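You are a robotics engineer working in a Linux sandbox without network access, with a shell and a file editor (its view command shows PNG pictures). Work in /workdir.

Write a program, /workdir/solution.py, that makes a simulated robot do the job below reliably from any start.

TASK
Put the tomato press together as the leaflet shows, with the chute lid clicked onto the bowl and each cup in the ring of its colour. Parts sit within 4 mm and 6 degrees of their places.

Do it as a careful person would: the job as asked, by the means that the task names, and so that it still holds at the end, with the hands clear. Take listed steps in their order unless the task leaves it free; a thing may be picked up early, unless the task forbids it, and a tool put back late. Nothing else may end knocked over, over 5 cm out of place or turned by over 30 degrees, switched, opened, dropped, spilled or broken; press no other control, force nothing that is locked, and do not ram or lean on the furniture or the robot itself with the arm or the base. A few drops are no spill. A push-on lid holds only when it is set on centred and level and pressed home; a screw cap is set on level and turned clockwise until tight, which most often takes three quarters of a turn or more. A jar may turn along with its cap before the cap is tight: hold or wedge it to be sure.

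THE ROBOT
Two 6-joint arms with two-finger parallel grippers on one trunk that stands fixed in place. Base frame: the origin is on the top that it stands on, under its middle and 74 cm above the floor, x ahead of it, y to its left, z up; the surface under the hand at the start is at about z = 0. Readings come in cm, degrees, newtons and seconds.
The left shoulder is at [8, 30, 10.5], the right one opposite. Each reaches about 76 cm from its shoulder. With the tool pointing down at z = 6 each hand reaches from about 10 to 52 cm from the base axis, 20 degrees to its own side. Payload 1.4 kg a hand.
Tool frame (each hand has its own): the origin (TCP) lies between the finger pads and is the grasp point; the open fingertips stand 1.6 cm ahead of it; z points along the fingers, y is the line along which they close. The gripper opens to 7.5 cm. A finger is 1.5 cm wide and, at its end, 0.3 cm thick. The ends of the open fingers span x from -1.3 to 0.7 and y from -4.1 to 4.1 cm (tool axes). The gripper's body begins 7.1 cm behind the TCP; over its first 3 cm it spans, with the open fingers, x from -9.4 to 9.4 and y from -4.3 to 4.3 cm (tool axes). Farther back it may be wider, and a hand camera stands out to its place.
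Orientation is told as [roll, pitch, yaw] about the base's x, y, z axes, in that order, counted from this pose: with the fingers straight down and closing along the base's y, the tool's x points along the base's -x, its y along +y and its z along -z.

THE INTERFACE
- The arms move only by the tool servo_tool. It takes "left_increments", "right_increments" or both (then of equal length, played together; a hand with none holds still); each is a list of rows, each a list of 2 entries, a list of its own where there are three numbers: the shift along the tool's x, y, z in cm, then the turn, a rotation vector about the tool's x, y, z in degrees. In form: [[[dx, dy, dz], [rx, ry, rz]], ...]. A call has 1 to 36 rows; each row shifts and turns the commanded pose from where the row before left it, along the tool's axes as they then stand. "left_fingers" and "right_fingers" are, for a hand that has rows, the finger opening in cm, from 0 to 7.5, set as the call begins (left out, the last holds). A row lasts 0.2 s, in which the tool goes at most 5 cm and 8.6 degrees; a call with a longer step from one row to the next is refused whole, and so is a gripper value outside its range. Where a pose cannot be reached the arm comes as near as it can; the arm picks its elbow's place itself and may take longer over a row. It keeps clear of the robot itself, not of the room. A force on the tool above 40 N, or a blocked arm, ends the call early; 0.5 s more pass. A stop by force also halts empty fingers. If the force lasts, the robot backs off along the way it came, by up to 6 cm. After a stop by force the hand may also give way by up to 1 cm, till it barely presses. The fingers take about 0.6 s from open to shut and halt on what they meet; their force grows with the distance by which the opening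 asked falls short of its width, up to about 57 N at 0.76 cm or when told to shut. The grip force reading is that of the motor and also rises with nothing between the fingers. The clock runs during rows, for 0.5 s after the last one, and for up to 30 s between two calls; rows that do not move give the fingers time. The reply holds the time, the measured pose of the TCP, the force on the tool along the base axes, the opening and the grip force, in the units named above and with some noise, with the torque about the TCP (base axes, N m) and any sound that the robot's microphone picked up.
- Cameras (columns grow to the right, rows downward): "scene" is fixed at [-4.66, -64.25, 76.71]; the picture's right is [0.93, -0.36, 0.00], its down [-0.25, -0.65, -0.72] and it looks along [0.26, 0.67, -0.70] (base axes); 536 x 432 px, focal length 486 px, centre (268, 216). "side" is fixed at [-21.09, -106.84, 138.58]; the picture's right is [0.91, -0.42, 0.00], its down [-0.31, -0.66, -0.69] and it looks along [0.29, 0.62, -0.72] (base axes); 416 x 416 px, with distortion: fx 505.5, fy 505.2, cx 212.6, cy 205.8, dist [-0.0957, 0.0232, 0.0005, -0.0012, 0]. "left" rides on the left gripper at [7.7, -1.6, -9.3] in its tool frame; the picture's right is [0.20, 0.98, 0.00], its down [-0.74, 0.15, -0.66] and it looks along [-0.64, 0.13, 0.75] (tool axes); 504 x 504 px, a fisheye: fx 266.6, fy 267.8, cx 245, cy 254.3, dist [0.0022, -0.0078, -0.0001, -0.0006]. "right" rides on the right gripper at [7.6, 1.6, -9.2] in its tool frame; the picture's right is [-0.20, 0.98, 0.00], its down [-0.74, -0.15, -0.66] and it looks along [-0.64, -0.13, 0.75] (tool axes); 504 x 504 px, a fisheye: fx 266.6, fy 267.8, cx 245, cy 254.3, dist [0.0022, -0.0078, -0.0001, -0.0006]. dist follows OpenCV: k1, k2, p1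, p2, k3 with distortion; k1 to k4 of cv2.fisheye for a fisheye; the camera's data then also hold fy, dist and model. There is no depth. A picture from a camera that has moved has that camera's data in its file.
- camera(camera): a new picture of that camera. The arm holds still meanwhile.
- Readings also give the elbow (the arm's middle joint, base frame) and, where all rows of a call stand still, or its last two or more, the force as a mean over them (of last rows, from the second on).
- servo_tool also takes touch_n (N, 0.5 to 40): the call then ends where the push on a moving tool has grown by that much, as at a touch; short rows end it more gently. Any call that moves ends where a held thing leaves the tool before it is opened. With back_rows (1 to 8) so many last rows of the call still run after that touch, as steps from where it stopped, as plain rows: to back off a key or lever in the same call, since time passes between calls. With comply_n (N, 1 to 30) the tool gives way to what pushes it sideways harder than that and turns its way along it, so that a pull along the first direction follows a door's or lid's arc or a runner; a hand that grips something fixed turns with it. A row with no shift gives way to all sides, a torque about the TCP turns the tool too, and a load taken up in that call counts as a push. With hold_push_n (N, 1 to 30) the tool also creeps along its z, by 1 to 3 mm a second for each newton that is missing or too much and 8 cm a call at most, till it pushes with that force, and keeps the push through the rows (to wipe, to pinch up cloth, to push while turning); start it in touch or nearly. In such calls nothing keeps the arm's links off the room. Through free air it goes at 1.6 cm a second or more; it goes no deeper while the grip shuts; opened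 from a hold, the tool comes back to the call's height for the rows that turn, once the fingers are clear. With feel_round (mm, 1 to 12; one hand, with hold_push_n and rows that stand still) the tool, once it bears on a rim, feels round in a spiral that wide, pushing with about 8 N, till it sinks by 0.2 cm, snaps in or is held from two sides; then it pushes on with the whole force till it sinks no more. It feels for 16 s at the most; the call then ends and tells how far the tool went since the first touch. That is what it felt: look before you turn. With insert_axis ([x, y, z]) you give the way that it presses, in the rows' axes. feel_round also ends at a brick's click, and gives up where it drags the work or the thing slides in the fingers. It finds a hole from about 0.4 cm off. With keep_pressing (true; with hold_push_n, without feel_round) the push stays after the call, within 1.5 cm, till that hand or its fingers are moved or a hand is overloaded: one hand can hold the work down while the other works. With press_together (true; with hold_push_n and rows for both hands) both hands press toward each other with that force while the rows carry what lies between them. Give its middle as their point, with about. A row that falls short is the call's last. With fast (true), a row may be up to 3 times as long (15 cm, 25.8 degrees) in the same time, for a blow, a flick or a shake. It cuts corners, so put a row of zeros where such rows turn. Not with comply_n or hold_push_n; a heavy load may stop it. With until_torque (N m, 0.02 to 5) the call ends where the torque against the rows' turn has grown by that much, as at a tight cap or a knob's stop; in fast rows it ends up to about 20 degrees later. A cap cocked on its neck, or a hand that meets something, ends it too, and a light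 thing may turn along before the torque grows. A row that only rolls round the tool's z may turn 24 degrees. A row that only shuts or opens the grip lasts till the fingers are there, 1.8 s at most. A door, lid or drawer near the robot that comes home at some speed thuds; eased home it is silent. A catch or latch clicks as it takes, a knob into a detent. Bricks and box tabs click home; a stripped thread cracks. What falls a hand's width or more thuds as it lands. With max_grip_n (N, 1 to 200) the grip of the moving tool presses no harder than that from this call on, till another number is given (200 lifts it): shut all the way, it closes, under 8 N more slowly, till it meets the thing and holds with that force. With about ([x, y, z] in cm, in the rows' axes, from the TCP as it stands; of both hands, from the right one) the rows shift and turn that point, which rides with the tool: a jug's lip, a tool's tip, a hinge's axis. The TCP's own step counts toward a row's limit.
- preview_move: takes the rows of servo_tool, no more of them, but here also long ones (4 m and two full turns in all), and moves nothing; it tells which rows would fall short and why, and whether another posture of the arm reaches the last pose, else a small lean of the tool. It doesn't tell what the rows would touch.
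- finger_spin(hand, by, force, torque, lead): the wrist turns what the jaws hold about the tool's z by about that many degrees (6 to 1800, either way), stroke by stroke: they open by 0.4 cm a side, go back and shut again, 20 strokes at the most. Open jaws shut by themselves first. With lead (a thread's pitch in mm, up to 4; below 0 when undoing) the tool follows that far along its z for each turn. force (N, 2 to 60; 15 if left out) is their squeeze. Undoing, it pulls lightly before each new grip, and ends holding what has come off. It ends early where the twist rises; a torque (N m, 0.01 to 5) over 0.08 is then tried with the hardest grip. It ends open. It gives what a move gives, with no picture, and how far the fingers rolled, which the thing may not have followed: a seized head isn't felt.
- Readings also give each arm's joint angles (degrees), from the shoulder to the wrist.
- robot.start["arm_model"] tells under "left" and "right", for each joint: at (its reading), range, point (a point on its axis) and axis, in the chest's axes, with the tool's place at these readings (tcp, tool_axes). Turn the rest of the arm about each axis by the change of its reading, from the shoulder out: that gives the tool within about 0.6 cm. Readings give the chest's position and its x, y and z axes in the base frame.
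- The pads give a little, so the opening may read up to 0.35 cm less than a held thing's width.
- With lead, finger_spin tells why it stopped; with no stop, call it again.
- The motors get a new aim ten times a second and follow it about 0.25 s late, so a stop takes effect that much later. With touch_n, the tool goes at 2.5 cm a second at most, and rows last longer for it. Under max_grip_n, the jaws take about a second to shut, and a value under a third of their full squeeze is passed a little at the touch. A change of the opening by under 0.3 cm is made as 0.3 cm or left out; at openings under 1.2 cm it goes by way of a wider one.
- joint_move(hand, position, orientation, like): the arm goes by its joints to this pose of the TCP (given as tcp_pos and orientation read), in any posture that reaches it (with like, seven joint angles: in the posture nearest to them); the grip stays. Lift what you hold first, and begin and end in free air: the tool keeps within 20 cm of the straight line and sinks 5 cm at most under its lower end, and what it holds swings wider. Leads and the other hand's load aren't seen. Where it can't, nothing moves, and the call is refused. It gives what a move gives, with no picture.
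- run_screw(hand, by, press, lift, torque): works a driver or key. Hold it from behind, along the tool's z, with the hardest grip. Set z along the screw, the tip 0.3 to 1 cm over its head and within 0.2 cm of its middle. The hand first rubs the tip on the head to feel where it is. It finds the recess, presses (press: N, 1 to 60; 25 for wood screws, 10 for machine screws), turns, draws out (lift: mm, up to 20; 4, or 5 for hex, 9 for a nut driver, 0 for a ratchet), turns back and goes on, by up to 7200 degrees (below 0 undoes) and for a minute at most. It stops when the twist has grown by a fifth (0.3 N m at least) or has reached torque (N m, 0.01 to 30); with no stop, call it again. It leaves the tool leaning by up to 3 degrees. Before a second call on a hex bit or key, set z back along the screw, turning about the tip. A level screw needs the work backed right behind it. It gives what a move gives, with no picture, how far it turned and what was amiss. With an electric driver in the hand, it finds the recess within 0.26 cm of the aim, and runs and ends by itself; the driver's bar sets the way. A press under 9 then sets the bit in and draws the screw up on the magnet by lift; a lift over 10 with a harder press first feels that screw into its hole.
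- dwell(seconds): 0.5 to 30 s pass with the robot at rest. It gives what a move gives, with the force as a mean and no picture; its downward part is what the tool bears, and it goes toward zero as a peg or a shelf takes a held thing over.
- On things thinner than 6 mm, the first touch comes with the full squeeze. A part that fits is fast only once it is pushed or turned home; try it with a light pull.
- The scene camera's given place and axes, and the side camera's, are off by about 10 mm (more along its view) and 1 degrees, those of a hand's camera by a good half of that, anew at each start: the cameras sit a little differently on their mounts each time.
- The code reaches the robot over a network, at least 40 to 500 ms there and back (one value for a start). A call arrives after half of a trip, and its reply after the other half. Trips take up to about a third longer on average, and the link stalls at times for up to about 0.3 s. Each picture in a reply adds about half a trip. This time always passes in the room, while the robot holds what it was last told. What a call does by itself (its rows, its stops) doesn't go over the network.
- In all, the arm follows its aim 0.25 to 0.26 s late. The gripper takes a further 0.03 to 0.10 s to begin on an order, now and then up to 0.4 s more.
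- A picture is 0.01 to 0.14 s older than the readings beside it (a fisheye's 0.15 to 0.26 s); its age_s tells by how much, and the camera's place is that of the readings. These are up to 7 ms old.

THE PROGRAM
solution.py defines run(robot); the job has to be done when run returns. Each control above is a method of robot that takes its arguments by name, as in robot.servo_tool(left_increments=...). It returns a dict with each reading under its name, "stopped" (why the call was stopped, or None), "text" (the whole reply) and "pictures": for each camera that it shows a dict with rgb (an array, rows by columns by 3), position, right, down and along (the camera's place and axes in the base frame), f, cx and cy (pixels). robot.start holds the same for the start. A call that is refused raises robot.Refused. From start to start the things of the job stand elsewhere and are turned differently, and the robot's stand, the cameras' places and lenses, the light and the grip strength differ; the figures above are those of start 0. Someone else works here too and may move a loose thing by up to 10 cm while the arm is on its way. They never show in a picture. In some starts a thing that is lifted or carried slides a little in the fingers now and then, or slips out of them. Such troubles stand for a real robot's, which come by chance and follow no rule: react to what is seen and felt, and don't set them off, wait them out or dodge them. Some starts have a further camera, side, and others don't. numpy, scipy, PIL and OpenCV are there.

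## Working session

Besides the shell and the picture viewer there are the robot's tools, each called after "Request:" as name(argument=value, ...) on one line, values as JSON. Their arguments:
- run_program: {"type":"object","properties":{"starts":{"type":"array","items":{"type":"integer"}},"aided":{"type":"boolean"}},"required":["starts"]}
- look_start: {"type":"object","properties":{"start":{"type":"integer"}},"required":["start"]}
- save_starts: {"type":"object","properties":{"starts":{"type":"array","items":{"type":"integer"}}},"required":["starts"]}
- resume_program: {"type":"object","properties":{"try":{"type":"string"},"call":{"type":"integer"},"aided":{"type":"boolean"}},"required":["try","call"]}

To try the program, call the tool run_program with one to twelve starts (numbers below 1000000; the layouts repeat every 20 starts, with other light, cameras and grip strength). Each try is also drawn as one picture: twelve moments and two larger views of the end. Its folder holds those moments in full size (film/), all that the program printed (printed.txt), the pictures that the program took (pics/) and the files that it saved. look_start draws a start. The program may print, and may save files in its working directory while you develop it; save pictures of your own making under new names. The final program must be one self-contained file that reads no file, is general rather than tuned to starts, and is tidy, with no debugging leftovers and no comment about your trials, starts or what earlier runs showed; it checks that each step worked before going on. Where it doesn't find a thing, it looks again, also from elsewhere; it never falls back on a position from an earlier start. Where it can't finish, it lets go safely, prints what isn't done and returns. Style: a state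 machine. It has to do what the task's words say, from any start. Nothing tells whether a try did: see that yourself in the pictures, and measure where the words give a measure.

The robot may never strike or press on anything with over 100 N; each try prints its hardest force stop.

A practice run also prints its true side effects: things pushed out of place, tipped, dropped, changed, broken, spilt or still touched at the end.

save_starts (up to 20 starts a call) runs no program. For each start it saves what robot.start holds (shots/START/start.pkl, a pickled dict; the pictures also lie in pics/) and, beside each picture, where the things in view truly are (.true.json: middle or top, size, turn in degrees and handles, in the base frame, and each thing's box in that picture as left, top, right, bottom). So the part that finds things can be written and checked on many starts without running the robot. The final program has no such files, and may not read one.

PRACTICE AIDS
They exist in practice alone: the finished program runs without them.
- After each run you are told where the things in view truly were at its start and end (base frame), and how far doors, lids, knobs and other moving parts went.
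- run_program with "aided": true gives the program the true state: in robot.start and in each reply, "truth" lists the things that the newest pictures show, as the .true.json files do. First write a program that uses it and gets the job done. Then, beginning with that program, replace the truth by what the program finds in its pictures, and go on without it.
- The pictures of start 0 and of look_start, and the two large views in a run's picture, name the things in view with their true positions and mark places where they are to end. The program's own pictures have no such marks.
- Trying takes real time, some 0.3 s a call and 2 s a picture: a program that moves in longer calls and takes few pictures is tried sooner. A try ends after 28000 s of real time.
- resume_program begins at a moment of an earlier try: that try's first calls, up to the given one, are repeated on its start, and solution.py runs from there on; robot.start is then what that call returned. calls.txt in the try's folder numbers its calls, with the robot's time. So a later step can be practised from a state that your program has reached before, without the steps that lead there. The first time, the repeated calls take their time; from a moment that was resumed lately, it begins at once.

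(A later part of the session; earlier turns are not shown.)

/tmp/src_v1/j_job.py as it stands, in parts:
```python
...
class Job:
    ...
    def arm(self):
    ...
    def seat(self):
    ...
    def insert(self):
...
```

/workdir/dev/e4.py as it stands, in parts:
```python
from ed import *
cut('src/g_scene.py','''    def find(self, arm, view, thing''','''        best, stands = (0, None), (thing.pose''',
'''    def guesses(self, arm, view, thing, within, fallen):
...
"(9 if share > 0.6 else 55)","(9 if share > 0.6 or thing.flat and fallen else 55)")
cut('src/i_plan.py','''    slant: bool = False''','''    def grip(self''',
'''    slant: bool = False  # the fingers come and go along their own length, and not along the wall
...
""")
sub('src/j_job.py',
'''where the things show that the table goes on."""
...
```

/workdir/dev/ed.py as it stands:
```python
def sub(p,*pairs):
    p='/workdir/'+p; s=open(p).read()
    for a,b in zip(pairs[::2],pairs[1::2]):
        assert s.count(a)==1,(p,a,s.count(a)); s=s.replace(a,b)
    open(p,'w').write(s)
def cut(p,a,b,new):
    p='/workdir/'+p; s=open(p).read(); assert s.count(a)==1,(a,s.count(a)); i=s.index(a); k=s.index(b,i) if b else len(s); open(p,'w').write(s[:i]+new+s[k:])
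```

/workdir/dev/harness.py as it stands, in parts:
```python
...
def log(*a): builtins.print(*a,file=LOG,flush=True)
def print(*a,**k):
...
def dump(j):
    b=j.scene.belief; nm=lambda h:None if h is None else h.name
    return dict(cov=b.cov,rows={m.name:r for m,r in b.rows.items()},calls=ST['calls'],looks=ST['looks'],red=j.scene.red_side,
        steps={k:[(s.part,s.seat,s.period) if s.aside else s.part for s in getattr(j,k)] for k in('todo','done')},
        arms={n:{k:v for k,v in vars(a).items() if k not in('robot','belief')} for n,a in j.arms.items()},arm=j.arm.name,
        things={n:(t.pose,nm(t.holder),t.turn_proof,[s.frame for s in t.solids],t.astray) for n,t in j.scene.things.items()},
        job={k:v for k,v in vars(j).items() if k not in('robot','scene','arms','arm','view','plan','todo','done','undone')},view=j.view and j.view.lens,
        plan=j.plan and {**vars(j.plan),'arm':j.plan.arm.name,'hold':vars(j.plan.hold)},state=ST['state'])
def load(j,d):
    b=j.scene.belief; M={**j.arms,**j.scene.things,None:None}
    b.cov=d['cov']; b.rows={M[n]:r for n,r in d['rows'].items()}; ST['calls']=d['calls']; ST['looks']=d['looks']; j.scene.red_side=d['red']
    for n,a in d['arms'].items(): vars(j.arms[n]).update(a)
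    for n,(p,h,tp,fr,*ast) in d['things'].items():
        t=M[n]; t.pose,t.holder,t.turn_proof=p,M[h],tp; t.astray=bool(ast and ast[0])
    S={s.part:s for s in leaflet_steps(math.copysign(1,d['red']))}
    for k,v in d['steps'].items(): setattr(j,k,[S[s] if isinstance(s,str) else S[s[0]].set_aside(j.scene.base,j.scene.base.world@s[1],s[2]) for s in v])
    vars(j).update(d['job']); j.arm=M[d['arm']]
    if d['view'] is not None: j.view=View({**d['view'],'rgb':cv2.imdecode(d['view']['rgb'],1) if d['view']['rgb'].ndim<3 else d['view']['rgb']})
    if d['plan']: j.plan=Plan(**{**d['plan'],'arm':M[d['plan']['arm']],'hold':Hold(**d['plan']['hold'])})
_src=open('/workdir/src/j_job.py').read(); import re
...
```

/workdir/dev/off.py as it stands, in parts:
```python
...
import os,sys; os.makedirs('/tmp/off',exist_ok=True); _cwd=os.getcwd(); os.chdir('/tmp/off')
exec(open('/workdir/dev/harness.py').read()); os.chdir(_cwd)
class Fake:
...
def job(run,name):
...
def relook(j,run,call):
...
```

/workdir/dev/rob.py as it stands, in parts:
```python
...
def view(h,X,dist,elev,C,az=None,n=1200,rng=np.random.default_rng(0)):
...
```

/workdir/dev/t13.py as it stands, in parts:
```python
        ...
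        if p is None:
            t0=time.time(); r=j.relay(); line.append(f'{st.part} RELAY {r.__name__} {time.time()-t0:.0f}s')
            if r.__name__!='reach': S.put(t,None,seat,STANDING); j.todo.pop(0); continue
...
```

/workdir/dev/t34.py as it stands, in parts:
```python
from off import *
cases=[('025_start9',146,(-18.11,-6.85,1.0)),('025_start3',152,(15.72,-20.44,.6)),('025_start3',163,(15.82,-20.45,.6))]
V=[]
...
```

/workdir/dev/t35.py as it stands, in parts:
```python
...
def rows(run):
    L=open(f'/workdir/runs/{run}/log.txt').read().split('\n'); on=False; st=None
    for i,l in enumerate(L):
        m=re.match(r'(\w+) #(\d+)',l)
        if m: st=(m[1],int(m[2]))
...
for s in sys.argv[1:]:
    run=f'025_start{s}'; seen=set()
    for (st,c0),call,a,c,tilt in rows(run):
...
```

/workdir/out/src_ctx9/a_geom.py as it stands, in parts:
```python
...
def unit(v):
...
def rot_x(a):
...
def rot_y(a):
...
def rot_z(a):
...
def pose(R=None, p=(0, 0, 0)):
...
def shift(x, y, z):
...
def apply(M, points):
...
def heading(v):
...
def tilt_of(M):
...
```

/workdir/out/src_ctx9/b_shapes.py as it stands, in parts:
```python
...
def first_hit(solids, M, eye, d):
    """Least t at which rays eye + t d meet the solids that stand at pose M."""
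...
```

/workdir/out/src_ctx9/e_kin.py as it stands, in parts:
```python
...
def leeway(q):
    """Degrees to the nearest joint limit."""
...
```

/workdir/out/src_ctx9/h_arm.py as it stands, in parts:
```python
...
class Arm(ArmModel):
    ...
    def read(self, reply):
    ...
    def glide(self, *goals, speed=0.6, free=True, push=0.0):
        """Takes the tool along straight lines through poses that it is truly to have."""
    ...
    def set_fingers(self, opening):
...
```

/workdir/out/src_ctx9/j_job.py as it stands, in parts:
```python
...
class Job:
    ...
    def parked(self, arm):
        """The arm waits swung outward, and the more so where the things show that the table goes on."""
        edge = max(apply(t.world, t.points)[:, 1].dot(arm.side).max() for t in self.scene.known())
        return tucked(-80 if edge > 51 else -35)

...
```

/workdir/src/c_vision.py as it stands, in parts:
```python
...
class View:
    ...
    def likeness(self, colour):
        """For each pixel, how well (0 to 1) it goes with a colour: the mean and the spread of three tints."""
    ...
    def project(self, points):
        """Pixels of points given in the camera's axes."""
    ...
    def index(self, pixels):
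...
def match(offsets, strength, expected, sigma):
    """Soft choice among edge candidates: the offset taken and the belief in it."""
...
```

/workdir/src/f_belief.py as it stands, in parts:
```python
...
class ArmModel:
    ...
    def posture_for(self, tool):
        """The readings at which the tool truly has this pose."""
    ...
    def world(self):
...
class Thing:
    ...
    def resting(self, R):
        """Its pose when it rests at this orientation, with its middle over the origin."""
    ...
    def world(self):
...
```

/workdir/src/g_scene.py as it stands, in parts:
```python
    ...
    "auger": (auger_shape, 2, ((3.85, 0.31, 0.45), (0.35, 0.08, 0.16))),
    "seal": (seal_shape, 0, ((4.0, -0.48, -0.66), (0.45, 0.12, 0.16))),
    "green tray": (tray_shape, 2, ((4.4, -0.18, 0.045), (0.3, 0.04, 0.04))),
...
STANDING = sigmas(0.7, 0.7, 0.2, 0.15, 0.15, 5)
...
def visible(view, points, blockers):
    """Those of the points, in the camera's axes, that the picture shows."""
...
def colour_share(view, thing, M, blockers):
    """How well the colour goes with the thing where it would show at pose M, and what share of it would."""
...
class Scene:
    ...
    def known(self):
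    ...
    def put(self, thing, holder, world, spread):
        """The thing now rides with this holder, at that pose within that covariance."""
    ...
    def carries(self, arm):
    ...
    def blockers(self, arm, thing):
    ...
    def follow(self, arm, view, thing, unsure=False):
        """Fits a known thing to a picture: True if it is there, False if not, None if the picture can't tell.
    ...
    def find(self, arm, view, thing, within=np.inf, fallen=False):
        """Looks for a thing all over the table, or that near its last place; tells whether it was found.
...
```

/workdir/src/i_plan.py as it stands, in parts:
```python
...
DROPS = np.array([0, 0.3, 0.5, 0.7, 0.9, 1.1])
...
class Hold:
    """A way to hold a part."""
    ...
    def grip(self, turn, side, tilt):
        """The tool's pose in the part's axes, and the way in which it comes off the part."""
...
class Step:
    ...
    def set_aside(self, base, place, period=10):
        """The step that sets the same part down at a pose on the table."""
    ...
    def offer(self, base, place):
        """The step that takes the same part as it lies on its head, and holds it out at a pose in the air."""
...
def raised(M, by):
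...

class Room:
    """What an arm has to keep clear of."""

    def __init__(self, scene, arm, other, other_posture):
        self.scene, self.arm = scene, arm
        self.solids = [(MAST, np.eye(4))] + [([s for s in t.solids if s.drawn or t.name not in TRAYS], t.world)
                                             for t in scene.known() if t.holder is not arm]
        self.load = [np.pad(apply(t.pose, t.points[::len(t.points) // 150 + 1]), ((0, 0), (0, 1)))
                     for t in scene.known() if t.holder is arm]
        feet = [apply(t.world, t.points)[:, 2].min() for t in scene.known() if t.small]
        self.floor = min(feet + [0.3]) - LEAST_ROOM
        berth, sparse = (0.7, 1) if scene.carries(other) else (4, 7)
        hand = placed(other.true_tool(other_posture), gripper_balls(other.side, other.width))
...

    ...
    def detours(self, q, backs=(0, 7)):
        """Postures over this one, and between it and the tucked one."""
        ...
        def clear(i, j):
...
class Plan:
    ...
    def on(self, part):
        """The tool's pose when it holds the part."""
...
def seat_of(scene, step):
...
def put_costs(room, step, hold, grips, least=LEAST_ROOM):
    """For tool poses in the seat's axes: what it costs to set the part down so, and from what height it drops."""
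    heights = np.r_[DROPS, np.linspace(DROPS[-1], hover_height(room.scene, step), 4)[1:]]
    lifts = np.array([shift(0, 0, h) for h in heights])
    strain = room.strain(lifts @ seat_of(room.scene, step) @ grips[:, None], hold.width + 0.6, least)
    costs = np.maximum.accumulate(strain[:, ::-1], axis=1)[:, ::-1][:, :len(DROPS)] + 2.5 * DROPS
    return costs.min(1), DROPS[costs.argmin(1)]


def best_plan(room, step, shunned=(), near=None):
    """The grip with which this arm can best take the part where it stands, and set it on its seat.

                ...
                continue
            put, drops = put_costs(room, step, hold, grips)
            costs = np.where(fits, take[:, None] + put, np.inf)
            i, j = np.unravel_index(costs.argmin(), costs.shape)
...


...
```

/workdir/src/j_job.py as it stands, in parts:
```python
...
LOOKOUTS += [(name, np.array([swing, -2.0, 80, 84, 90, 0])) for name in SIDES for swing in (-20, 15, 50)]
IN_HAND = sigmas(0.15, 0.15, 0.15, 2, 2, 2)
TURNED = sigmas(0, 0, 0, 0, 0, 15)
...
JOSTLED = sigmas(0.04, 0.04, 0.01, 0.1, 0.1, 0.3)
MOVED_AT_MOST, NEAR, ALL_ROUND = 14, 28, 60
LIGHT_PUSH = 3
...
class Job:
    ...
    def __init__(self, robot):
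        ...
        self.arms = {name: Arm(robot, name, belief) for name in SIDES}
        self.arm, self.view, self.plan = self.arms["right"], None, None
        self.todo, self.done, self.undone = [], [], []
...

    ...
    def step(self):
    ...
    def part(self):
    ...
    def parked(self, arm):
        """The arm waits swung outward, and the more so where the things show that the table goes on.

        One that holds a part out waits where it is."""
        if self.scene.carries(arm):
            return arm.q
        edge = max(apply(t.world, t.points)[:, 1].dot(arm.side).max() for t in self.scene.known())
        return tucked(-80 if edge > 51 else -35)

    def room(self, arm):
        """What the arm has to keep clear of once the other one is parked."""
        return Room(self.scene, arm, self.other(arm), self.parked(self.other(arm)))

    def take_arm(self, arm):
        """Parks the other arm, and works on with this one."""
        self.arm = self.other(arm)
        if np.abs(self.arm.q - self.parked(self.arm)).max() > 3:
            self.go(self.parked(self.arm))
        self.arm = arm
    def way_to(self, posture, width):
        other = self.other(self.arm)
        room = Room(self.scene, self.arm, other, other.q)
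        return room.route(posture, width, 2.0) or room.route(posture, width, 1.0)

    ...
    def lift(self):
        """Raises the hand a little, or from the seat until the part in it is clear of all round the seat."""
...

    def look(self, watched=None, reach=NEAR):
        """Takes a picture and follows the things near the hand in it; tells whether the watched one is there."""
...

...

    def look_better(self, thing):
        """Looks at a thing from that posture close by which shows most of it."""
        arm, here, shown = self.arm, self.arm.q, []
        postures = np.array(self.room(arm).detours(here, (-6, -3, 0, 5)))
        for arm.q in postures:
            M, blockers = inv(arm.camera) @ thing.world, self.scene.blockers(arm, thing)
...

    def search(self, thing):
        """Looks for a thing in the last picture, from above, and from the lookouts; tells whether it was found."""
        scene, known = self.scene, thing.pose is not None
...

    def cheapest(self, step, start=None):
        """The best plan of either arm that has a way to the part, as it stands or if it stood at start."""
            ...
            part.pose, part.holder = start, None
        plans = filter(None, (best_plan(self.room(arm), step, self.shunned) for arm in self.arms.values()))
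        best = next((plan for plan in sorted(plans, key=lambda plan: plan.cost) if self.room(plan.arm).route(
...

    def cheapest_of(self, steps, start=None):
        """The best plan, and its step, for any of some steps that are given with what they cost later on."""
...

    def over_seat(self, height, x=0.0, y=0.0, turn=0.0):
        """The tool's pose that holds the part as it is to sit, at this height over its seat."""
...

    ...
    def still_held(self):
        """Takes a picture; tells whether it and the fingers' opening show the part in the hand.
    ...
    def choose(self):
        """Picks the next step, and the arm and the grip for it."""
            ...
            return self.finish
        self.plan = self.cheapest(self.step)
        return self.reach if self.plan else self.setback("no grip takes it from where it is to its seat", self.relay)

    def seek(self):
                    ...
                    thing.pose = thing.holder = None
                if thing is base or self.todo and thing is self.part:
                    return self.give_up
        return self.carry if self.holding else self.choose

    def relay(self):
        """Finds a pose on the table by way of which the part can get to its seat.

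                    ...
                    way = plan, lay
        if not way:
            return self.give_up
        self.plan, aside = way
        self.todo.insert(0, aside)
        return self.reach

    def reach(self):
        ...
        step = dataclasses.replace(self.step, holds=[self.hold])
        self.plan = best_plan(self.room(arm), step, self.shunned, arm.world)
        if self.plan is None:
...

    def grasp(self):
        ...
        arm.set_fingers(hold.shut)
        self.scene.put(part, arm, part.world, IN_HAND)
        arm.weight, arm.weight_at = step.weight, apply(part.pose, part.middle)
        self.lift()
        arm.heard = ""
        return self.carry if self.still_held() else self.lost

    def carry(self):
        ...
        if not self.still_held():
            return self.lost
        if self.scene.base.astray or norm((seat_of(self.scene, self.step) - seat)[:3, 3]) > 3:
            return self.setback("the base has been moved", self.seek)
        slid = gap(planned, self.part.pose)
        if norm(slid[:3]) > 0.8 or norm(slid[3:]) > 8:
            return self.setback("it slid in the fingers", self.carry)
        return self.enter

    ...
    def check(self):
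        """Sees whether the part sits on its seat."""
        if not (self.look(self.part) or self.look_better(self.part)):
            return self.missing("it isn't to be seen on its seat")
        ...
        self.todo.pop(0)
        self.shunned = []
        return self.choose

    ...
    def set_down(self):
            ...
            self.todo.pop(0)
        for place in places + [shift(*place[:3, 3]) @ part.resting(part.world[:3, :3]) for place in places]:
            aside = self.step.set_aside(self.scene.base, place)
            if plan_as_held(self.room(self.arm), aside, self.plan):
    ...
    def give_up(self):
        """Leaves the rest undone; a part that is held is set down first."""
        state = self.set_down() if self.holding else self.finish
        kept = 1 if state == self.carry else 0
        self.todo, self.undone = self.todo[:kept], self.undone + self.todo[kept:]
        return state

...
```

```bash
cd /workdir/dev; export OMP_NUM_THREADS=1 OPENBLAS_NUM_THREADS=1; cat > t36.py <<'EOF'
from off import *
j=job('025_start3','150_choose'); sc=j.scene; t=j.part; step=j.step; L,R=j.arms['left'],j.arms['right']
sc.base.pose=shift(1,-18,0)@sc.base.pose
for o in sc.known():
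    if o.holder is None and o is not sc.base and o is not t: o.pose=shift(0,-18,0)@o.pose
for x,z,yaw in ((38,28,0),(30,28,0),(44,28,0)):
    place=pose(rot_z(yaw)@rot_x(90),(x,0,z)); s=step.offer(sc.base,place); t.holder=None; t.pose=shift(20,30,.3)
    builtins.print(x,z,yaw); builtins.print('        ',' '.join(f'{a:9d}' for a in TURNS[::2]))
    for hold,tilt in ((s.holds[0],0),(s.holds[0],15),(s.holds[0],30),(s.holds[1],15)):
        grips=np.array([hold.grip(turn,1,tilt)[0] for turn in TURNS[::2]]); put,_=put_costs(j.room(L),s,hold,grips); out=[]
        for k in range(len(put)):
            if not np.isfinite(put[k]): out.append(''); continue
            q0=L.q; L.q=L.posture_for(raised(place,2.5)@grips[k]); L.width=4.0 if hold.shut else .7; t.holder=L; t.pose=inv(grips[k])
            p=best_plan(j.room(R),step); out.append(f'{put[k]:.1f}/{p.cost:.0f}' if p else f'{put[k]:.1f}/-')
            L.q=q0; t.holder=None; t.pose=shift(20,30,.3)
        builtins.print(f'{hold.lip[0]:4} {tilt:3}',' '.join(f'{o:>9}' for o in out))
EOF
time python t36.py
```

```text
38 28 0
                 0        20        40        60        80       100       120       140       160       180       200       220       240       260       280       300       320       340
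   0   0     2.6/-     3.6/-                                                                 3.0/-     1.9/-     1.8/-     1.7/-     1.7/-     1.8/-     1.8/-     2.0/-     2.2/-     2.4/-
   0  15     1.5/-     1.9/-                                                                                                                             4.7/-     1.4/-     1.3/-     1.4/-
   0  30     1.5/-     1.4/-     2.9/-                                                                                                                                       2.1/-     1.9/-
1.83  15     1.5/-     1.9/-                                                                                                                             6.3/-     1.9/-     1.3/-     1.4/-
30 28 0
                 0        20        40        60        80       100       120       140       160       180       200       220       240       260       280       300       320       340
   0   0     2.0/-     3.5/-                                                                                     3.3/-     2.2/-     1.6/-     1.4/-     1.3/-     1.4/-     1.6/-     1.8/-
   0  15     2.7/-     2.4/-                                                                                     4.2/-     4.4/-     5.8/-     4.4/-     4.3/-     4.2/-     3.8/-     3.3/-
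   0  30               2.3/-                                                                                                                                                                
1.83  15     4.1/-     3.6/-                                                                                     4.6/-     2.8/-     3.7/-     3.3/-     3.0/-     3.5/-     4.0/-     4.3/-
44 28 0
                 0        20        40        60        80       100       120       140       160       180       200       220       240       260       280       300       320       340
   0   0     3.2/-     3.7/-                                                                 3.1/-     2.3/-     2.2/-     2.1/-     2.1/-     2.2/-     2.4/-     2.6/-     2.8/-     3.0/-
   0  15     1.5/-     1.9/-     4.4/-                                                                                                                   4.8/-     1.9/-     1.4/-     1.4/-
   0  30     1.1/-     1.4/-     2.4/-                                                                                                                                       1.5/-     1.1/-
1.83  15     1.5/-     1.9/-     4.5/-                                                                                                                   3.4/-     2.9/-     1.4/-     1.4/-
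real	0m19.378s
user	0m19.279s
sys	0m0.096s
```

```bash
cd /workdir/dev; export OMP_NUM_THREADS=1 OPENBLAS_NUM_THREADS=1; cat > e5.py <<'EOF'
from ed import *
sub('src/j_job.py',
'''where the things show that the table goes on.

        One that holds a part out waits where it is."""
        if self.scene.carries(arm):
            return arm.q
''','''where the things show that the table goes on."""
''',
'''    def room(self, arm):
        """What the arm has to keep clear of once the other one is parked."""
        return Room(self.scene, arm, self.other(arm), self.parked(self.other(arm)))

    def take_arm(self, arm):
        """Parks the other arm, and works on with this one."""
        self.arm = self.other(arm)
        if np.abs(self.arm.q - self.parked(self.arm)).max() > 3:
''','''    def room(self, arm, later=False):
        """What the arm has to keep clear of: the other one is parked, unless for now it holds a part out."""
        other = self.other(arm)
        return Room(self.scene, arm, other, other.q if self.scene.carries(other) and not later else self.parked(other))

    def plan_for(self, arm, step, near=None):
        return best_plan(self.room(arm), self.room(arm, later=True), step, self.shunned, near)

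    def take_arm(self, arm):
        """Parks the other arm unless it holds a part, and works on with this one."""
        self.arm = self.other(arm)
        if np.abs(self.arm.q - self.parked(self.arm)).max() > 3 and not self.scene.carries(self.arm):
''',
"""(best_plan(self.room(arm), step, self.shunned) for arm in self.arms.values()))""",
"""(self.plan_for(arm, step) for arm in self.arms.values() if arm is not part.holder))""",
"""best_plan(self.room(arm), step, self.shunned, arm.world)""","""self.plan_for(arm, step, arm.world)""")
sub('src/i_plan.py',
"def best_plan(room, step, shunned=(), near=None):","def best_plan(room, later_room, step, shunned, near):",
"put_costs(room, step, hold, grips)\n","put_costs(later_room, step, hold, grips)\n")
EOF
python e5.py; sed -i 's/best_plan(j.room(R),step)/j.plan_for(R,step)/' t36.py; time python t36.py
```

```text
38 28 0
                 0        20        40        60        80       100       120       140       160       180       200       220       240       260       280       300       320       340
   0   0     2.6/-     3.6/-                                                                 3.0/-     1.9/-     1.8/-     1.7/-     1.7/-     1.8/-     1.8/-     2.0/-     2.2/-     2.4/-
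   0  15     1.5/-     1.9/-                                                                                                                             4.7/-     1.4/-     1.3/-     1.4/-
   0  30     1.5/-     1.4/-     2.9/-                                                                                                                                       2.1/-     1.9/-
1.83  15     1.5/-     1.9/-                                                                                                                             6.3/-     1.9/-     1.3/-     1.4/-
30 28 0
                 0        20        40        60        80       100       120       140       160       180       200       220       240       260       280       300       320       340
   0   0     2.0/-     3.5/-                                                                                     3.3/-     2.2/-    1.6/17    1.4/15    1.3/15    1.4/15    1.6/16    1.8/20
   0  15     2.7/-     2.4/-                                                                                     4.2/-     4.4/-    5.8/17    4.4/15    4.3/14    4.2/14    3.8/16    3.3/18
   0  30               2.3/-                                                                                                                                                                
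1.83  15     4.1/-     3.6/-                                                                                     4.6/-     2.8/-    3.7/16    3.3/15    3.0/15    3.5/15    4.0/16    4.3/17
44 28 0
                 0        20        40        60        80       100       120       140       160       180       200       220       240       260       280       300       320       340
   0   0     3.2/-    3.7/14                                                                3.1/17     2.3/-    2.2/14    2.1/13    2.1/13    2.2/13    2.4/13    2.6/14    2.8/15    3.0/17
   0  15    1.5/16    1.9/14    4.4/13                                                                                                                  4.8/13    1.9/13    1.4/14    1.4/16
   0  30     1.1/-    1.4/14    2.4/13                                                                                                                                      1.5/15    1.1/16
1.83  15    1.5/16    1.9/14    4.5/13                                                                                                                  3.4/13    2.9/14    1.4/14    1.4/16
real	0m19.602s
user	0m19.494s
sys	0m0.104s
```

```bash
cd /workdir/dev; export OMP_NUM_THREADS=1 OPENBLAS_NUM_THREADS=1; cat > e6.py <<'EOF'
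from ed import *
cut('src/i_plan.py','''class Room:''','''        self.load =''','''class Room:
    """What an arm has to keep clear of, with the other arm as it stands or else parked in a given posture."""

    def __init__(self, scene, arm, other, parked=None):
        self.scene, self.arm = scene, arm
        meeting, other_posture = (scene.carries(other), other.q) if parked is None else (False, parked)
        self.solids = [(MAST, np.eye(4))] + [([s for s in t.solids if s.drawn or t.name not in TRAYS], t.world)
                                             for t in scene.known() if t.holder is not arm
                                             and (meeting or t.holder is not other)]
''')
sub('src/i_plan.py',"(0.7, 1) if scene.carries(other) else (4, 7)","(0.7, 1) if meeting else (4, 7)")
sub('src/j_job.py',"other.q if self.scene.carries(other) and not later else self.parked(other))","None if self.scene.carries(other) and not later else self.parked(other))",
"""        other = self.other(self.arm)
        room = Room(self.scene, self.arm, other, other.q)
""","""        room = Room(self.scene, self.arm, self.other(self.arm))
""")
EOF
python e6.py; sed -i 's/for x,z,yaw in (.*/for x,z,yaw in ((38,27,0),(41,25,0),(41,28,0),(44,25,0)):/; s/(s.holds\[0\],0),/(s.holds[0],-15),(s.holds[0],0),/; s/(s.holds\[1\],15)/(s.holds[0],45)/' t36.py; time python t36.py
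```

```text
38 27 0
                 0        20        40        60        80       100       120       140       160       180       200       220       240       260       280       300       320       340
   0 -15                                                                                               2.5/-    1.4/13    1.1/12    1.1/12    1.2/12    1.5/12    2.3/12    4.7/14          
   0   0     2.6/-    3.6/12                                                                3.0/15     2.1/-    1.8/12    1.7/11    1.7/11    1.9/11    1.9/11    2.0/12    2.2/13    2.4/16
   0  15    1.5/14    1.9/12                                                                                                                            7.2/11    1.6/11    1.4/12    1.4/15
   0  30     1.6/-    1.4/12    2.9/11                                                                                                                                      2.4/13    2.3/15
   0  45     2.6/-    1.3/13    2.8/11                                                                                                                                                      
41 25 0
                 0        20        40        60        80       100       120       140       160       180       200       220       240       260       280       300       320       340
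   0 -15                                                                                    4.1/17     2.2/-     1.3/-    1.1/12    1.1/11    1.3/11    1.6/12    2.6/12                    
   0   0     2.9/-    3.7/14                                                                3.2/15     2.1/-    2.0/13    1.9/11    1.9/11    2.2/11    2.5/11    2.4/12    2.5/13    2.7/15
   0  15    1.5/18    1.9/13    4.9/11                                                                                                                            7.1/11    1.4/12    1.4/14
   0  30     1.4/-    1.4/13    2.6/11                                                                                                                                      4.2/13    1.7/14
   0  45     2.1/-     1.2/-    2.4/12                                                                                                                                                4.0/17
41 28 0
                 0        20        40        60        80       100       120       140       160       180       200       220       240       260       280       300       320       340
   0 -15                                                                                    2.4/17     1.6/-    1.2/13    1.1/12    1.1/11    1.3/11    1.6/12    2.6/12                    
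   0   0     2.9/-    3.7/12                                                                3.0/15     2.1/-    2.0/12    1.9/11    1.9/11    2.0/11    2.1/11    2.3/12    2.5/13    2.7/15
   0  15    1.5/14    1.9/12    4.9/11                                                                                                                  5.7/11    1.7/11    1.3/12    1.4/14
   0  30     1.2/-    1.4/12    2.6/11                                                                                                                                      1.4/13    1.3/14
   0  45     1.3/-    1.2/13    2.4/11                                                                                                                                                2.3/17
44 25 0
                 0        20        40        60        80       100       120       140       160       180       200       220       240       260       280       300       320       340
   0 -15                                                                                    3.0/16     1.6/-    1.2/14    1.1/12    1.2/11    1.3/11    1.7/12    2.8/12                    
   0   0     3.2/-    3.7/13                                                                3.3/15     2.3/-    2.2/13    2.1/11    2.1/11    2.3/11    2.6/11    2.7/12    2.8/13    3.0/15
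   0  15    1.5/15    1.9/12    4.4/11                                                                                                                                      1.9/12    1.4/14
   0  30     1.2/-    1.4/13    2.4/11                                                                                                                                      5.9/13    1.3/14
   0  45     1.3/-    1.2/14    2.1/12                                                                                                                                                1.9/16
real	0m28.978s
user	0m28.896s
sys	0m0.072s
```

```bash
cd /workdir/dev; export OMP_NUM_THREADS=1 OPENBLAS_NUM_THREADS=1; cat > e7.py <<'EOF'
from ed import *
sub('src/i_plan.py',
'''and from what height it drops."""
''','''and from what height it drops.

    One that is held out is best held aslant, which leaves the other hand an easy way to it."""
''',
"""    return costs.min(1), DROPS""","""    return costs.min(1) + 4 * step.offered * grips[:, 1, 1] ** 6, DROPS""")
sub('src/j_job.py',
"""IN_HAND = ""","""MEETINGS = [pose(rot_x(90 * side), (40, 0, 27)) for side in SIDES.values()]
IN_HAND = """,
"""self.arm, self.view, self.plan = self.arms["right"], None, None""","""self.arm, self.view, self.plan, self.offering = self.arms["right"], None, None, None""",
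'''    def look_better(self, thing):
        """Looks at a thing from that posture close by which shows most of it."""
        arm, here, shown = self.arm, self.arm.q, []
        postures = np.array(self.room(arm).detours(here, (-6, -3, 0, 5)))
''','''    def look_better(self, thing, others=()):
        """Looks at a thing from that posture, close by or among the others, which shows most of it."""
        arm, here, shown = self.arm, self.arm.q, []
        postures = np.array([*self.room(arm).detours(here, (-6, -3, 0, 5)), *others])
''',
'''    def search(self, thing):
''','''    def look_closely(self, thing):
        """Finds a flat thing anew from close above, where it shows how it lies."""
        middle = apply(thing.world, thing.middle)
        arm = min(self.arms.values(), key=lambda arm: norm(middle - arm.root[:3, 3]))
        bearing = heading(middle - arm.root[:3, 3])
        postures = arm.posture_for(np.array([
            pose(rot_z(bearing + turn) @ rot_y(-tilt) @ TOOL_DOWN, middle) @ shift(0, 0, -back)
            for back in (7, 11, 16) for tilt in (5, 25) for turn in (0, -40, 40, -80, 80)]))
        self.take_arm(arm)
        self.look_better(thing, postures[leeway(postures) > 2])
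        self.scene.find(arm, self.view, thing, fallen=True)

    def search(self, thing):
''',
"""                if thing is base or self.todo and thing is self.part:
                    return self.give_up
""","""                if thing is base or self.todo and thing is self.part:
                    return self.give_up
            elif thing.flat and norm((thing.world - self.arm.camera)[:3, 3]) > CLOSE:
                self.look_closely(thing)
""",
"MOVED_AT_MOST, NEAR, ALL_ROUND = 14, 28, 60","MOVED_AT_MOST, CLOSE, NEAR, ALL_ROUND = 14, 21, 28, 60",
"""        self.plan = self.cheapest(self.step)
""","""        if self.part.flat and tilt_of(self.part.world) > 120:
            return self.turn_over
        self.plan = self.cheapest(self.step)
""",
"""        if not way:
            return self.give_up
        self.plan, aside = way
        self.todo.insert(0, aside)
        return self.reach
""",'''        return self.by_way_of(way)

    def turn_over(self):
        """A ring that lies on its head is turned over by passing it from hand to hand."""
        return self.by_way_of(self.cheapest_of([(0, self.step.offer(self.scene.base, at)) for at in MEETINGS]))
''',
'''    def over_seat(self''','''    def by_way_of(self, way):
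        """Goes on with this plan and its step before the present one, or gives up if there is none."""
        if not way:
            return self.give_up
        self.plan, step = way
        self.todo.insert(0, step)
        return self.reach

    def over_seat(self''',
"""        self.scene.put(part, arm, part.world, IN_HAND)
        arm.weight, arm.weight_at = step.weight, apply(part.pose, part.middle)
        self.lift()
        arm.heard = ""
        return self.carry if self.still_held() else self.lost
""",'''        offered = self.scene.carries(self.other(arm))
        self.scene.put(part, arm, part.world, IN_HAND)
        arm.weight, arm.weight_at = step.weight, apply(part.pose, part.middle)
        if offered:
            self.let_go(self.offering, 6)
            self.take_arm(arm)
        self.lift()
        arm.heard = ""
        if self.still_held():
            return self.carry
        self.shunned.append(plan.grip)
        return self.lost
''',
"""            return self.lost
        if self.scene.base.astray or norm((seat_of(self.scene, self.step) - seat)[:3, 3]) > 3:
""","""            return self.lost
        if self.step.offered:
            self.offering, self.shunned = plan, []
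            return self.choose
        if self.scene.base.astray or norm((seat_of(self.scene, self.step) - seat)[:3, 3]) > 3:
""",
'''        """Sees whether the part sits on its seat."""
''','''        """Sees whether the part sits on its seat; a ring's edges are so like its seat's that its colour must show."""
        self.part.astray = self.part.flat
''',
"""        for place in places + [shift(*place[:3, 3]) @ part.resting(part.world[:3, :3]) for place in places]:
""","""        rests = [part.resting(R) for R in [rot_x(180)] * part.flat + [part.world[:3, :3]]]
        for place in places + [shift(*place[:3, 3]) @ rest for rest in rests for place in places]:
""",
'''a part that is held is set down first."""
''','''a part that is held is set down first."""
        if self.offering and self.scene.carries(self.offering.arm) and self.plan is None or self.scene.carries(self.other(self.arm)):
            self.plan = self.offering
            self.take_arm(self.plan.arm)
''')
EOF
python e7.py; cat > t37.py <<'EOF'
from off import *
out=[]
for d in sorted(glob.glob('/workdir/runs/02[245]_*')):
    run=os.path.basename(d); L=open(d+'/log.txt').read().split('\n')
    for i,l in enumerate(L):
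        m=re.match(r'check #(\d+) seal \d',l)
        if m:
            call=int(re.search(r'#(\d+)',L[i+1])[1]); tr=next(x for x in L[i+1:i+6] if 'truth' in x).split(); on=abs(float(tr[3])-11.1)<.2
            j=job(run,f'{int(m[1]):03d}_check'); relook(j,run,call); t=j.part; FITS.clear(); t.astray=False; r=j.scene.follow(j.arm,j.view,t,unsure=True)
            if FITS: f=FITS[-1][2]; c=colour_share(j.view,t,f.pose,j.scene.blockers(j.arm,t)); out.append((on,round(float(c[0]),2),round(c[1],2),round(float(f.score),2)))
            else: out.append((on,-1,0,0))
for k in (True,False): builtins.print(k,[o[1:] for o in sorted(out) if o[0]==k])
EOF
python t37.py
```

```text
True [(0.17, 0.12, 0.8), (0.58, 0.55, 0.71), (0.59, 0.31, 0.77), (0.62, 0.31, 0.63), (0.63, 0.69, 0.86), (0.65, 0.32, 0.69), (0.66, 0.39, 0.74), (0.71, 0.52, 0.85), (0.71, 0.53, 0.87), (0.71, 0.6, 0.74), (0.72, 0.25, 0.76), (0.72, 0.28, 0.75), (0.72, 0.47, 0.8), (0.74, 0.41, 0.77), (0.75, 0.25, 0.75), (0.75, 0.53, 0.85), (0.75, 0.73, 0.84), (0.76, 0.35, 0.81), (0.76, 0.44, 0.78), (0.77, 0.34, 0.74), (0.77, 0.52, 0.86), (0.78, 0.48, 0.87), (0.78, 0.56, 0.84), (0.81, 0.22, 0.81), (0.82, 0.47, 0.86), (0.86, 0.47, 0.84), (0.86, 0.48, 0.82), (0.86, 0.76, 0.87)]
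False [(-1, 0, 0), (0.0, 0.0, 0.57), (0.03, 0.5, 0.33), (0.03, 0.53, 0.22), (0.03, 0.53, 0.28), (0.03, 0.55, 0.28), (0.03, 0.55, 0.37), (0.03, 0.55, 0.39), (0.03, 0.57, 0.34), (0.03, 0.57, 0.35), (0.03, 0.57, 0.51), (0.03, 0.59, 0.38), (0.03, 0.61, 0.31), (0.03, 0.62, 0.32), (0.03, 0.67, 0.24), (0.03, 0.67, 0.3), (0.03, 0.69, 0.25), (0.03, 0.72, 0.31), (0.03, 0.73, 0.28), (0.03, 0.73, 0.31), (0.03, 0.74, 0.27), (0.03, 0.74, 0.28), (0.03, 0.74, 0.3), (0.03, 0.74, 0.33), (0.03, 0.77, 0.29), (0.03, 0.77, 0.36), (0.03, 0.79, 0.3), (0.03, 0.83, 0.24), (0.03, 0.83, 0.26), (0.03, 0.83, 0.29), (0.36, 0.58, 0.4)]
```

```bash
cd /workdir/dev; export OMP_NUM_THREADS=1 OPENBLAS_NUM_THREADS=1; cat > t37.py <<'EOF'
from off import *
out=[]; C=[((4.0,-.48,-.66),(.45,.12,.16)),((3.85,-.48,-.66),(.6,.16,.2)),((3.85,-.48,-.62),(.7,.18,.22))]; T=[]
for d in sorted(glob.glob('/workdir/runs/02[245]_*')):
    run=os.path.basename(d); L=open(d+'/log.txt').read().split('\n')
    for i,l in enumerate(L):
        m=re.match(r'check #(\d+) seal \d',l)
        if m:
            call=int(re.search(r'#(\d+)',L[i+1])[1]); tr=next(x for x in L[i+1:i+6] if 'truth' in x).split(); on=abs(float(tr[3])-11.1)<.2
            j=job(run,f'{int(m[1]):03d}_check'); relook(j,run,call); t=j.part; FITS.clear(); t.astray=False; r=j.scene.follow(j.arm,j.view,t,unsure=True)
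            if FITS:
                f=FITS[-1][2]; B=j.scene.blockers(j.arm,t); row=[]
                for t.colour in C: row.append(round(float(colour_share(j.view,t,f.pose,B)[0]),2))
                row.append(round(float((j.view.likeness(C[2])>.4).mean()*100),1))
                out.append((on,*row))
                if on:
                    P=apply(f.pose,t.points); N=t.normals@f.pose[:3,:3].T; P=(P+.05*N)[(unit(-P)*N).sum(1)>.2]; P=visible(j.view,P[first_hit(t.shape,f.pose,np.zeros(3),P)>1],B)
                    T.append(np.median(j.view.tints[j.view.index(j.view.project(P))],0))
T=np.array(T); builtins.print(T.mean(0),T.std(0),T.min(0),T.max(0))
for k in (True,False): builtins.print(k,[o[1:] for o in sorted(out) if o[0]==k][::1 if k else -1][:9])
EOF
python t37.py
```

```text
[ 3.57 -0.45 -0.7 ] [0.2  0.04 0.02] [ 2.8  -0.5  -0.73] [ 3.88 -0.26 -0.61]
True [(0.17, 0.46, 0.61, 0.1), (0.58, 0.74, 0.79, 0.6), (0.59, 0.8, 0.86, 0.5), (0.62, 0.79, 0.84, 0.3), (0.63, 0.82, 0.86, 1.0), (0.65, 0.79, 0.85, 0.4), (0.66, 0.8, 0.85, 0.4), (0.71, 0.84, 0.88, 0.6), (0.71, 0.84, 0.89, 0.7)]
False [(0.36, 0.55, 0.63, 0.8), (0.03, 0.09, 0.14, 0.2), (0.03, 0.09, 0.14, 0.1), (0.03, 0.08, 0.14, 0.0), (0.03, 0.08, 0.14, 0.0), (0.03, 0.08, 0.13, 0.2), (0.03, 0.08, 0.13, 0.1), (0.03, 0.08, 0.13, 0.0), (0.03, 0.08, 0.13, 0.0)]
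```

```bash
cd /workdir/dev; export OMP_NUM_THREADS=1 OPENBLAS_NUM_THREADS=1; cat > e8.py <<'EOF'
from ed import *
sub('src/g_scene.py',"((4.0, -0.48, -0.66), (0.45, 0.12, 0.16))","((3.8, -0.47, -0.67), (0.65, 0.16, 0.2))")
sub('src/j_job.py',
"self.plan, self.offering = self.arms","self.plan, self.taken = self.arms",
"""        offered = self.scene.carries(self.other(arm))
        self.scene.put""","""        given, self.taken = self.taken if self.scene.carries(self.other(arm)) else None, plan
        self.scene.put""",
"""        if offered:
            self.let_go(self.offering, 6)
            self.take_arm(arm)
""","""        if given:
            self.hand_over(given)
""",
"""            self.offering, self.shunned = plan, []
""","""            self.shunned = []
""",
"""        if self.offering and self.scene.carries(self.offering.arm) and self.plan is None or self.scene.carries(self.other(self.arm)):
            self.plan = self.offering
""","""        if self.taken and self.scene.carries(self.taken.arm):
            self.plan = self.taken
""",
'''    def look(self, watched''','''    def hand_over(self, given):
        """The hand that has held the part out by this plan lets go of it, draws back, and is parked."""
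        giver = given.arm
        giver.set_fingers(given.hold.width + 0.8)
        giver.weight = 0
        giver.glide(shift(*self.part.world[:3, :3] @ given.away * 6) @ giver.world, free=False)
        self.take_arm(self.arm)

    def look(self, watched''')
sub('dev/harness.py',"'plan','todo','done','undone')}","'plan','taken','todo','done','undone')}",
"state=ST['state'])","taken=j.taken and {**vars(j.taken),'arm':j.taken.arm.name,'hold':vars(j.taken.hold)},state=ST['state'])",
"""    if d['plan']: j.plan=Plan(**{**d['plan'],'arm':M[d['plan']['arm']],'hold':Hold(**d['plan']['hold'])})""",
"""    for k in('plan','taken'):
        if d.get(k): setattr(j,k,Plan(**{**d[k],'arm':M[d[k]['arm']],'hold':Hold(**d[k]['hold'])}))""",
"[(s.part,s.seat,s.period) if s.aside","[(s.part,s.seat,s.period,s.offered) if s.aside",
"S[s[0]].set_aside(j.scene.base,j.scene.base.world@s[1],s[2]) for","S[s[0]].offer(j.scene.base,j.scene.base.world@s[1]) if s[3:]==(True,) else S[s[0]].set_aside(j.scene.base,j.scene.base.world@s[1],s[2]) for")
EOF
python e8.py; cat > t38.py <<'EOF'
from off import *
# plans for the seal at the true places where it landed
import sys
def rows(run):
    L=open(f'/workdir/runs/{run}/log.txt').read().split('\n'); d=False; st=None
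    for l in L:
        m=re.match(r'(\w+) #(\d+)',l)
        if m: st=f'{int(m[2]):03d}_{m[1]}'
        if 'DROPPED' in l: d=True
        if d and 'truth' in l: p=l.split(); d=False; yield st,np.array(p[1:4],float),int(p[p.index('tilt')+1])
print=lambda *a:None
for s in sys.argv[1:]:
    run=f'025_start{s}'
    for st,c,tilt in rows(run):
        j=job(run,st); t=j.part; out=[]
        for a in j.arms.values(): a.q=j.parked(a)
        for az in ((0,) if min(tilt,180-tilt)<6 else (90,-90) ):
            R=rot_z(az+90)@rot_y(tilt); j.scene.put(t,None,j.scene.base.world@pose(R,c-R@t.middle),STANDING); j.todo=[x for x in j.todo if not x.aside]; t0=time.time()
            r=j.choose(); way=r.__name__
            if way in('relay','turn_over'): r=r()
            out.append(f'{way}>{r.__name__} '+(f'{j.plan.arm.name} lip {j.plan.hold.lip[0]} tilt {tilt_of(j.plan.on(t)@pose(TOOL_DOWN)):.0f} cost {j.plan.cost:.1f}' if r.__name__=='reach' else '')+f' {time.time()-t0:.0f}s')
        builtins.print(s,c,tilt,' | '.join(out))
EOF
(python t38.py 0 1 2 3 4 > /tmp/a1 2>&1 &  python t38.py 5 6 7 9 10 11 > /tmp/a2 2>&1; wait); cat /tmp/a1 /tmp/a2
```

```text
0 [-15.53  -7.23   1.6 ] 17 reach>reach left lip 0 tilt 14 cost 14.1 0s | reach>reach left lip 0 tilt 14 cost 14.1 0s
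1 [-12.51  -9.84   1.9 ] 1 reach>reach left lip 0 tilt 18 cost 14.6 0s
1 [-13.03  -7.3    1.3 ] 158 turn_over>reach left lip 1.83 tilt 22 cost 14.3 3s | turn_over>reach left lip 1.83 tilt 22 cost 10.4 2s
1 [-16.84 -11.55   1.  ] 0 reach>reach left lip 0 tilt 14 cost 17.1 0s
2 [-17.99  -5.05   1.  ] 0 reach>reach left lip 0 tilt 22 cost 15.2 0s
2 [-16.32  -4.16   1.4 ] 11 reach>reach left lip 0 tilt 22 cost 16.5 0s | reach>reach left lip 0 tilt 22 cost 16.5 0s
2 [-15.7   -3.91   1.5 ] 14 reach>reach left lip 0 tilt 18 cost 14.7 0s | reach>reach left lip 0 tilt 18 cost 14.7 0s
3 [ 11.77 -13.85   0.6 ] 180 turn_over>reach left lip 1.83 tilt 15 cost 9.0 4s
3 [ 15.72 -20.44   0.6 ] 180 turn_over>reach left lip 0 tilt 15 cost 7.8 4s
4 [-11.99  -2.58   1.9 ] 2 reach>reach left lip 0 tilt 22 cost 15.9 1s
seal: no grip takes it from where it is to its seat
4 [-16.91  -3.01   1.  ] 0 relay>reach left lip 1.83 tilt 15 cost 10.8 8s
4 [-27.89  -7.93   1.  ] 0 reach>reach left lip 0 tilt 14 cost 11.9 1s
5 [15.75  2.92  1.7 ] 140 turn_over>reach right lip 0 tilt 15 cost 11.6 3s | turn_over>reach right lip 0 tilt 15 cost 11.7 3s
6 [-16.19  -2.43   1.5 ] 12 reach>reach left lip 0 tilt 14 cost 15.8 0s | reach>reach left lip 0 tilt 14 cost 15.8 0s
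7 [-25.77  -4.61   1.  ] 0 reach>reach left lip 0 tilt 14 cost 13.0 1s
7 [-26.16  -4.38   1.  ] 0 reach>reach left lip 0 tilt 14 cost 13.1 1s
7 [-23.75  -4.35   1.  ] 0 reach>reach left lip 0 tilt 14 cost 12.7 1s
9 [-16.79  -6.54   1.  ] 0 reach>reach left lip 0 tilt 14 cost 14.6 1s
9 [-16.36  -0.35   1.7 ] 175 turn_over>reach left lip 0 tilt 15 cost 10.9 3s
9 [-18.11  -6.85   1.  ] 180 turn_over>reach left lip 1.83 tilt 0 cost 10.2 2s
10 [-15.52 -14.14   1.6 ] 17 reach>reach right lip 0 tilt 11 cost 12.6 1s | reach>reach right lip 0 tilt 11 cost 12.6 1s
10 [-15.24 -14.47   1.7 ] 19 reach>reach right lip 0 tilt 14 cost 12.8 1s | reach>reach right lip 0 tilt 14 cost 12.2 1s
10 [-7.39 -4.09  1.9 ] 180 turn_over>reach right lip 1.83 tilt 0 cost 13.7 3s
seal: no grip takes it from where it is to its seat
11 [-9.27 -4.78  1.9 ] 0 relay>reach left lip 1.83 tilt 0 cost 11.6 8s
```

```bash
cd /workdir; ls runs/025_start3/state1[2-5]*; echo '{"resume":"/workdir/runs/025_start3/state124_seek.pkl","until":"cage"}' > dev/cfg.json
```

```text
runs/025_start3/state121_check.pkl
runs/025_start3/state124_seek.pkl
runs/025_start3/state126_choose.pkl
runs/025_start3/state126_reach.pkl
runs/025_start3/state128_seek.pkl
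runs/025_start3/state130_choose.pkl
runs/025_start3/state130_reach.pkl
runs/025_start3/state132_grasp.pkl
runs/025_start3/state139_carry.pkl
runs/025_start3/state143_lost.pkl
runs/025_start3/state143_release.pkl
runs/025_start3/state145_check.pkl
runs/025_start3/state148_seek.pkl
runs/025_start3/state150_choose.pkl
runs/025_start3/state150_reach.pkl
runs/025_start3/state152_grasp.pkl
runs/025_start3/state159_lost.pkl
```

Request:
resume_program(try="025_start3", call=124, aided=true)

```text
start 3: the program ran to its end; ended at 453 s after 64 calls; force stops 0; side effects: none; picture: runs/026_start3/film.png
truly, at the start (base frame, cm): tomato press base middle [33.2, 18.8, 7.5], turned -86.0 degrees; green skin cup middle [27.1, -4.9, 3.9], turned -84.0 degrees; red sauce cup middle [27.9, -18.0, 3.9], turned 29.0 degrees; press bowl middle [38.2, 55.5, 3.5], turned -88.0 degrees; shaft seal middle [20.3, 35.6, 1.0], turned -45.0 degrees; wiper cage middle [36.0, 40.2, 3.6], turned -84.0 degrees; sieve basket middle [23.2, 56.6, 4.2], turned -88.0 degrees; press auger middle [11.2, -17.2, 3.7], turned 180.0 degrees; feed funnel middle [44.9, -24.0, 2.2], turned 172.0 degrees; tomato pusher middle [23.5, 46.3, 4.4], turned -88.0 degrees; chute lid middle [42.6, -6.0, 4.7], turned -84.0 degrees; white drying tray middle [36.5, -14.0, 0.6], turned -84.0 degrees; press leaflet middle [59.8, 22.6, 13.3], turned -90.0 degrees; green drying tray middle [32.3, 48.1, 0.6], turned -88.0 degrees
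truly, at the end (base frame, cm): tomato press base middle [33.2, 18.8, 7.5], turned -86.0 degrees; green skin cup middle [26.4, 24.3, 4.0], turned -57.0 degrees; red sauce cup middle [27.2, 12.6, 4.0], turned 29.0 degrees; press bowl middle [35.7, 19.0, 13.1], turned -87.0 degrees; shaft seal middle [36.3, 19.0, 11.1], turned -21.0 degrees; wiper cage middle [36.0, 40.2, 3.6], turned -84.0 degrees; sieve basket middle [23.2, 56.6, 4.2], turned -88.0 degrees; press auger middle [11.2, -17.2, 3.7], turned 180.0 degrees; feed funnel middle [44.9, -24.0, 2.2], turned 172.0 degrees; tomato pusher middle [23.5, 46.3, 4.4], turned -88.0 degrees; chute lid middle [42.6, -6.0, 4.7], turned -84.0 degrees; press leaflet middle [59.8, 22.6, 13.3], turned -90.0 degrees; green drying tray middle [32.3, 48.1, 0.6], turned -88.0 degrees; white drying tray middle [36.5, -14.0, 0.6], turned -84.0 degrees
seal: no grip takes it from where it is to its seat
```

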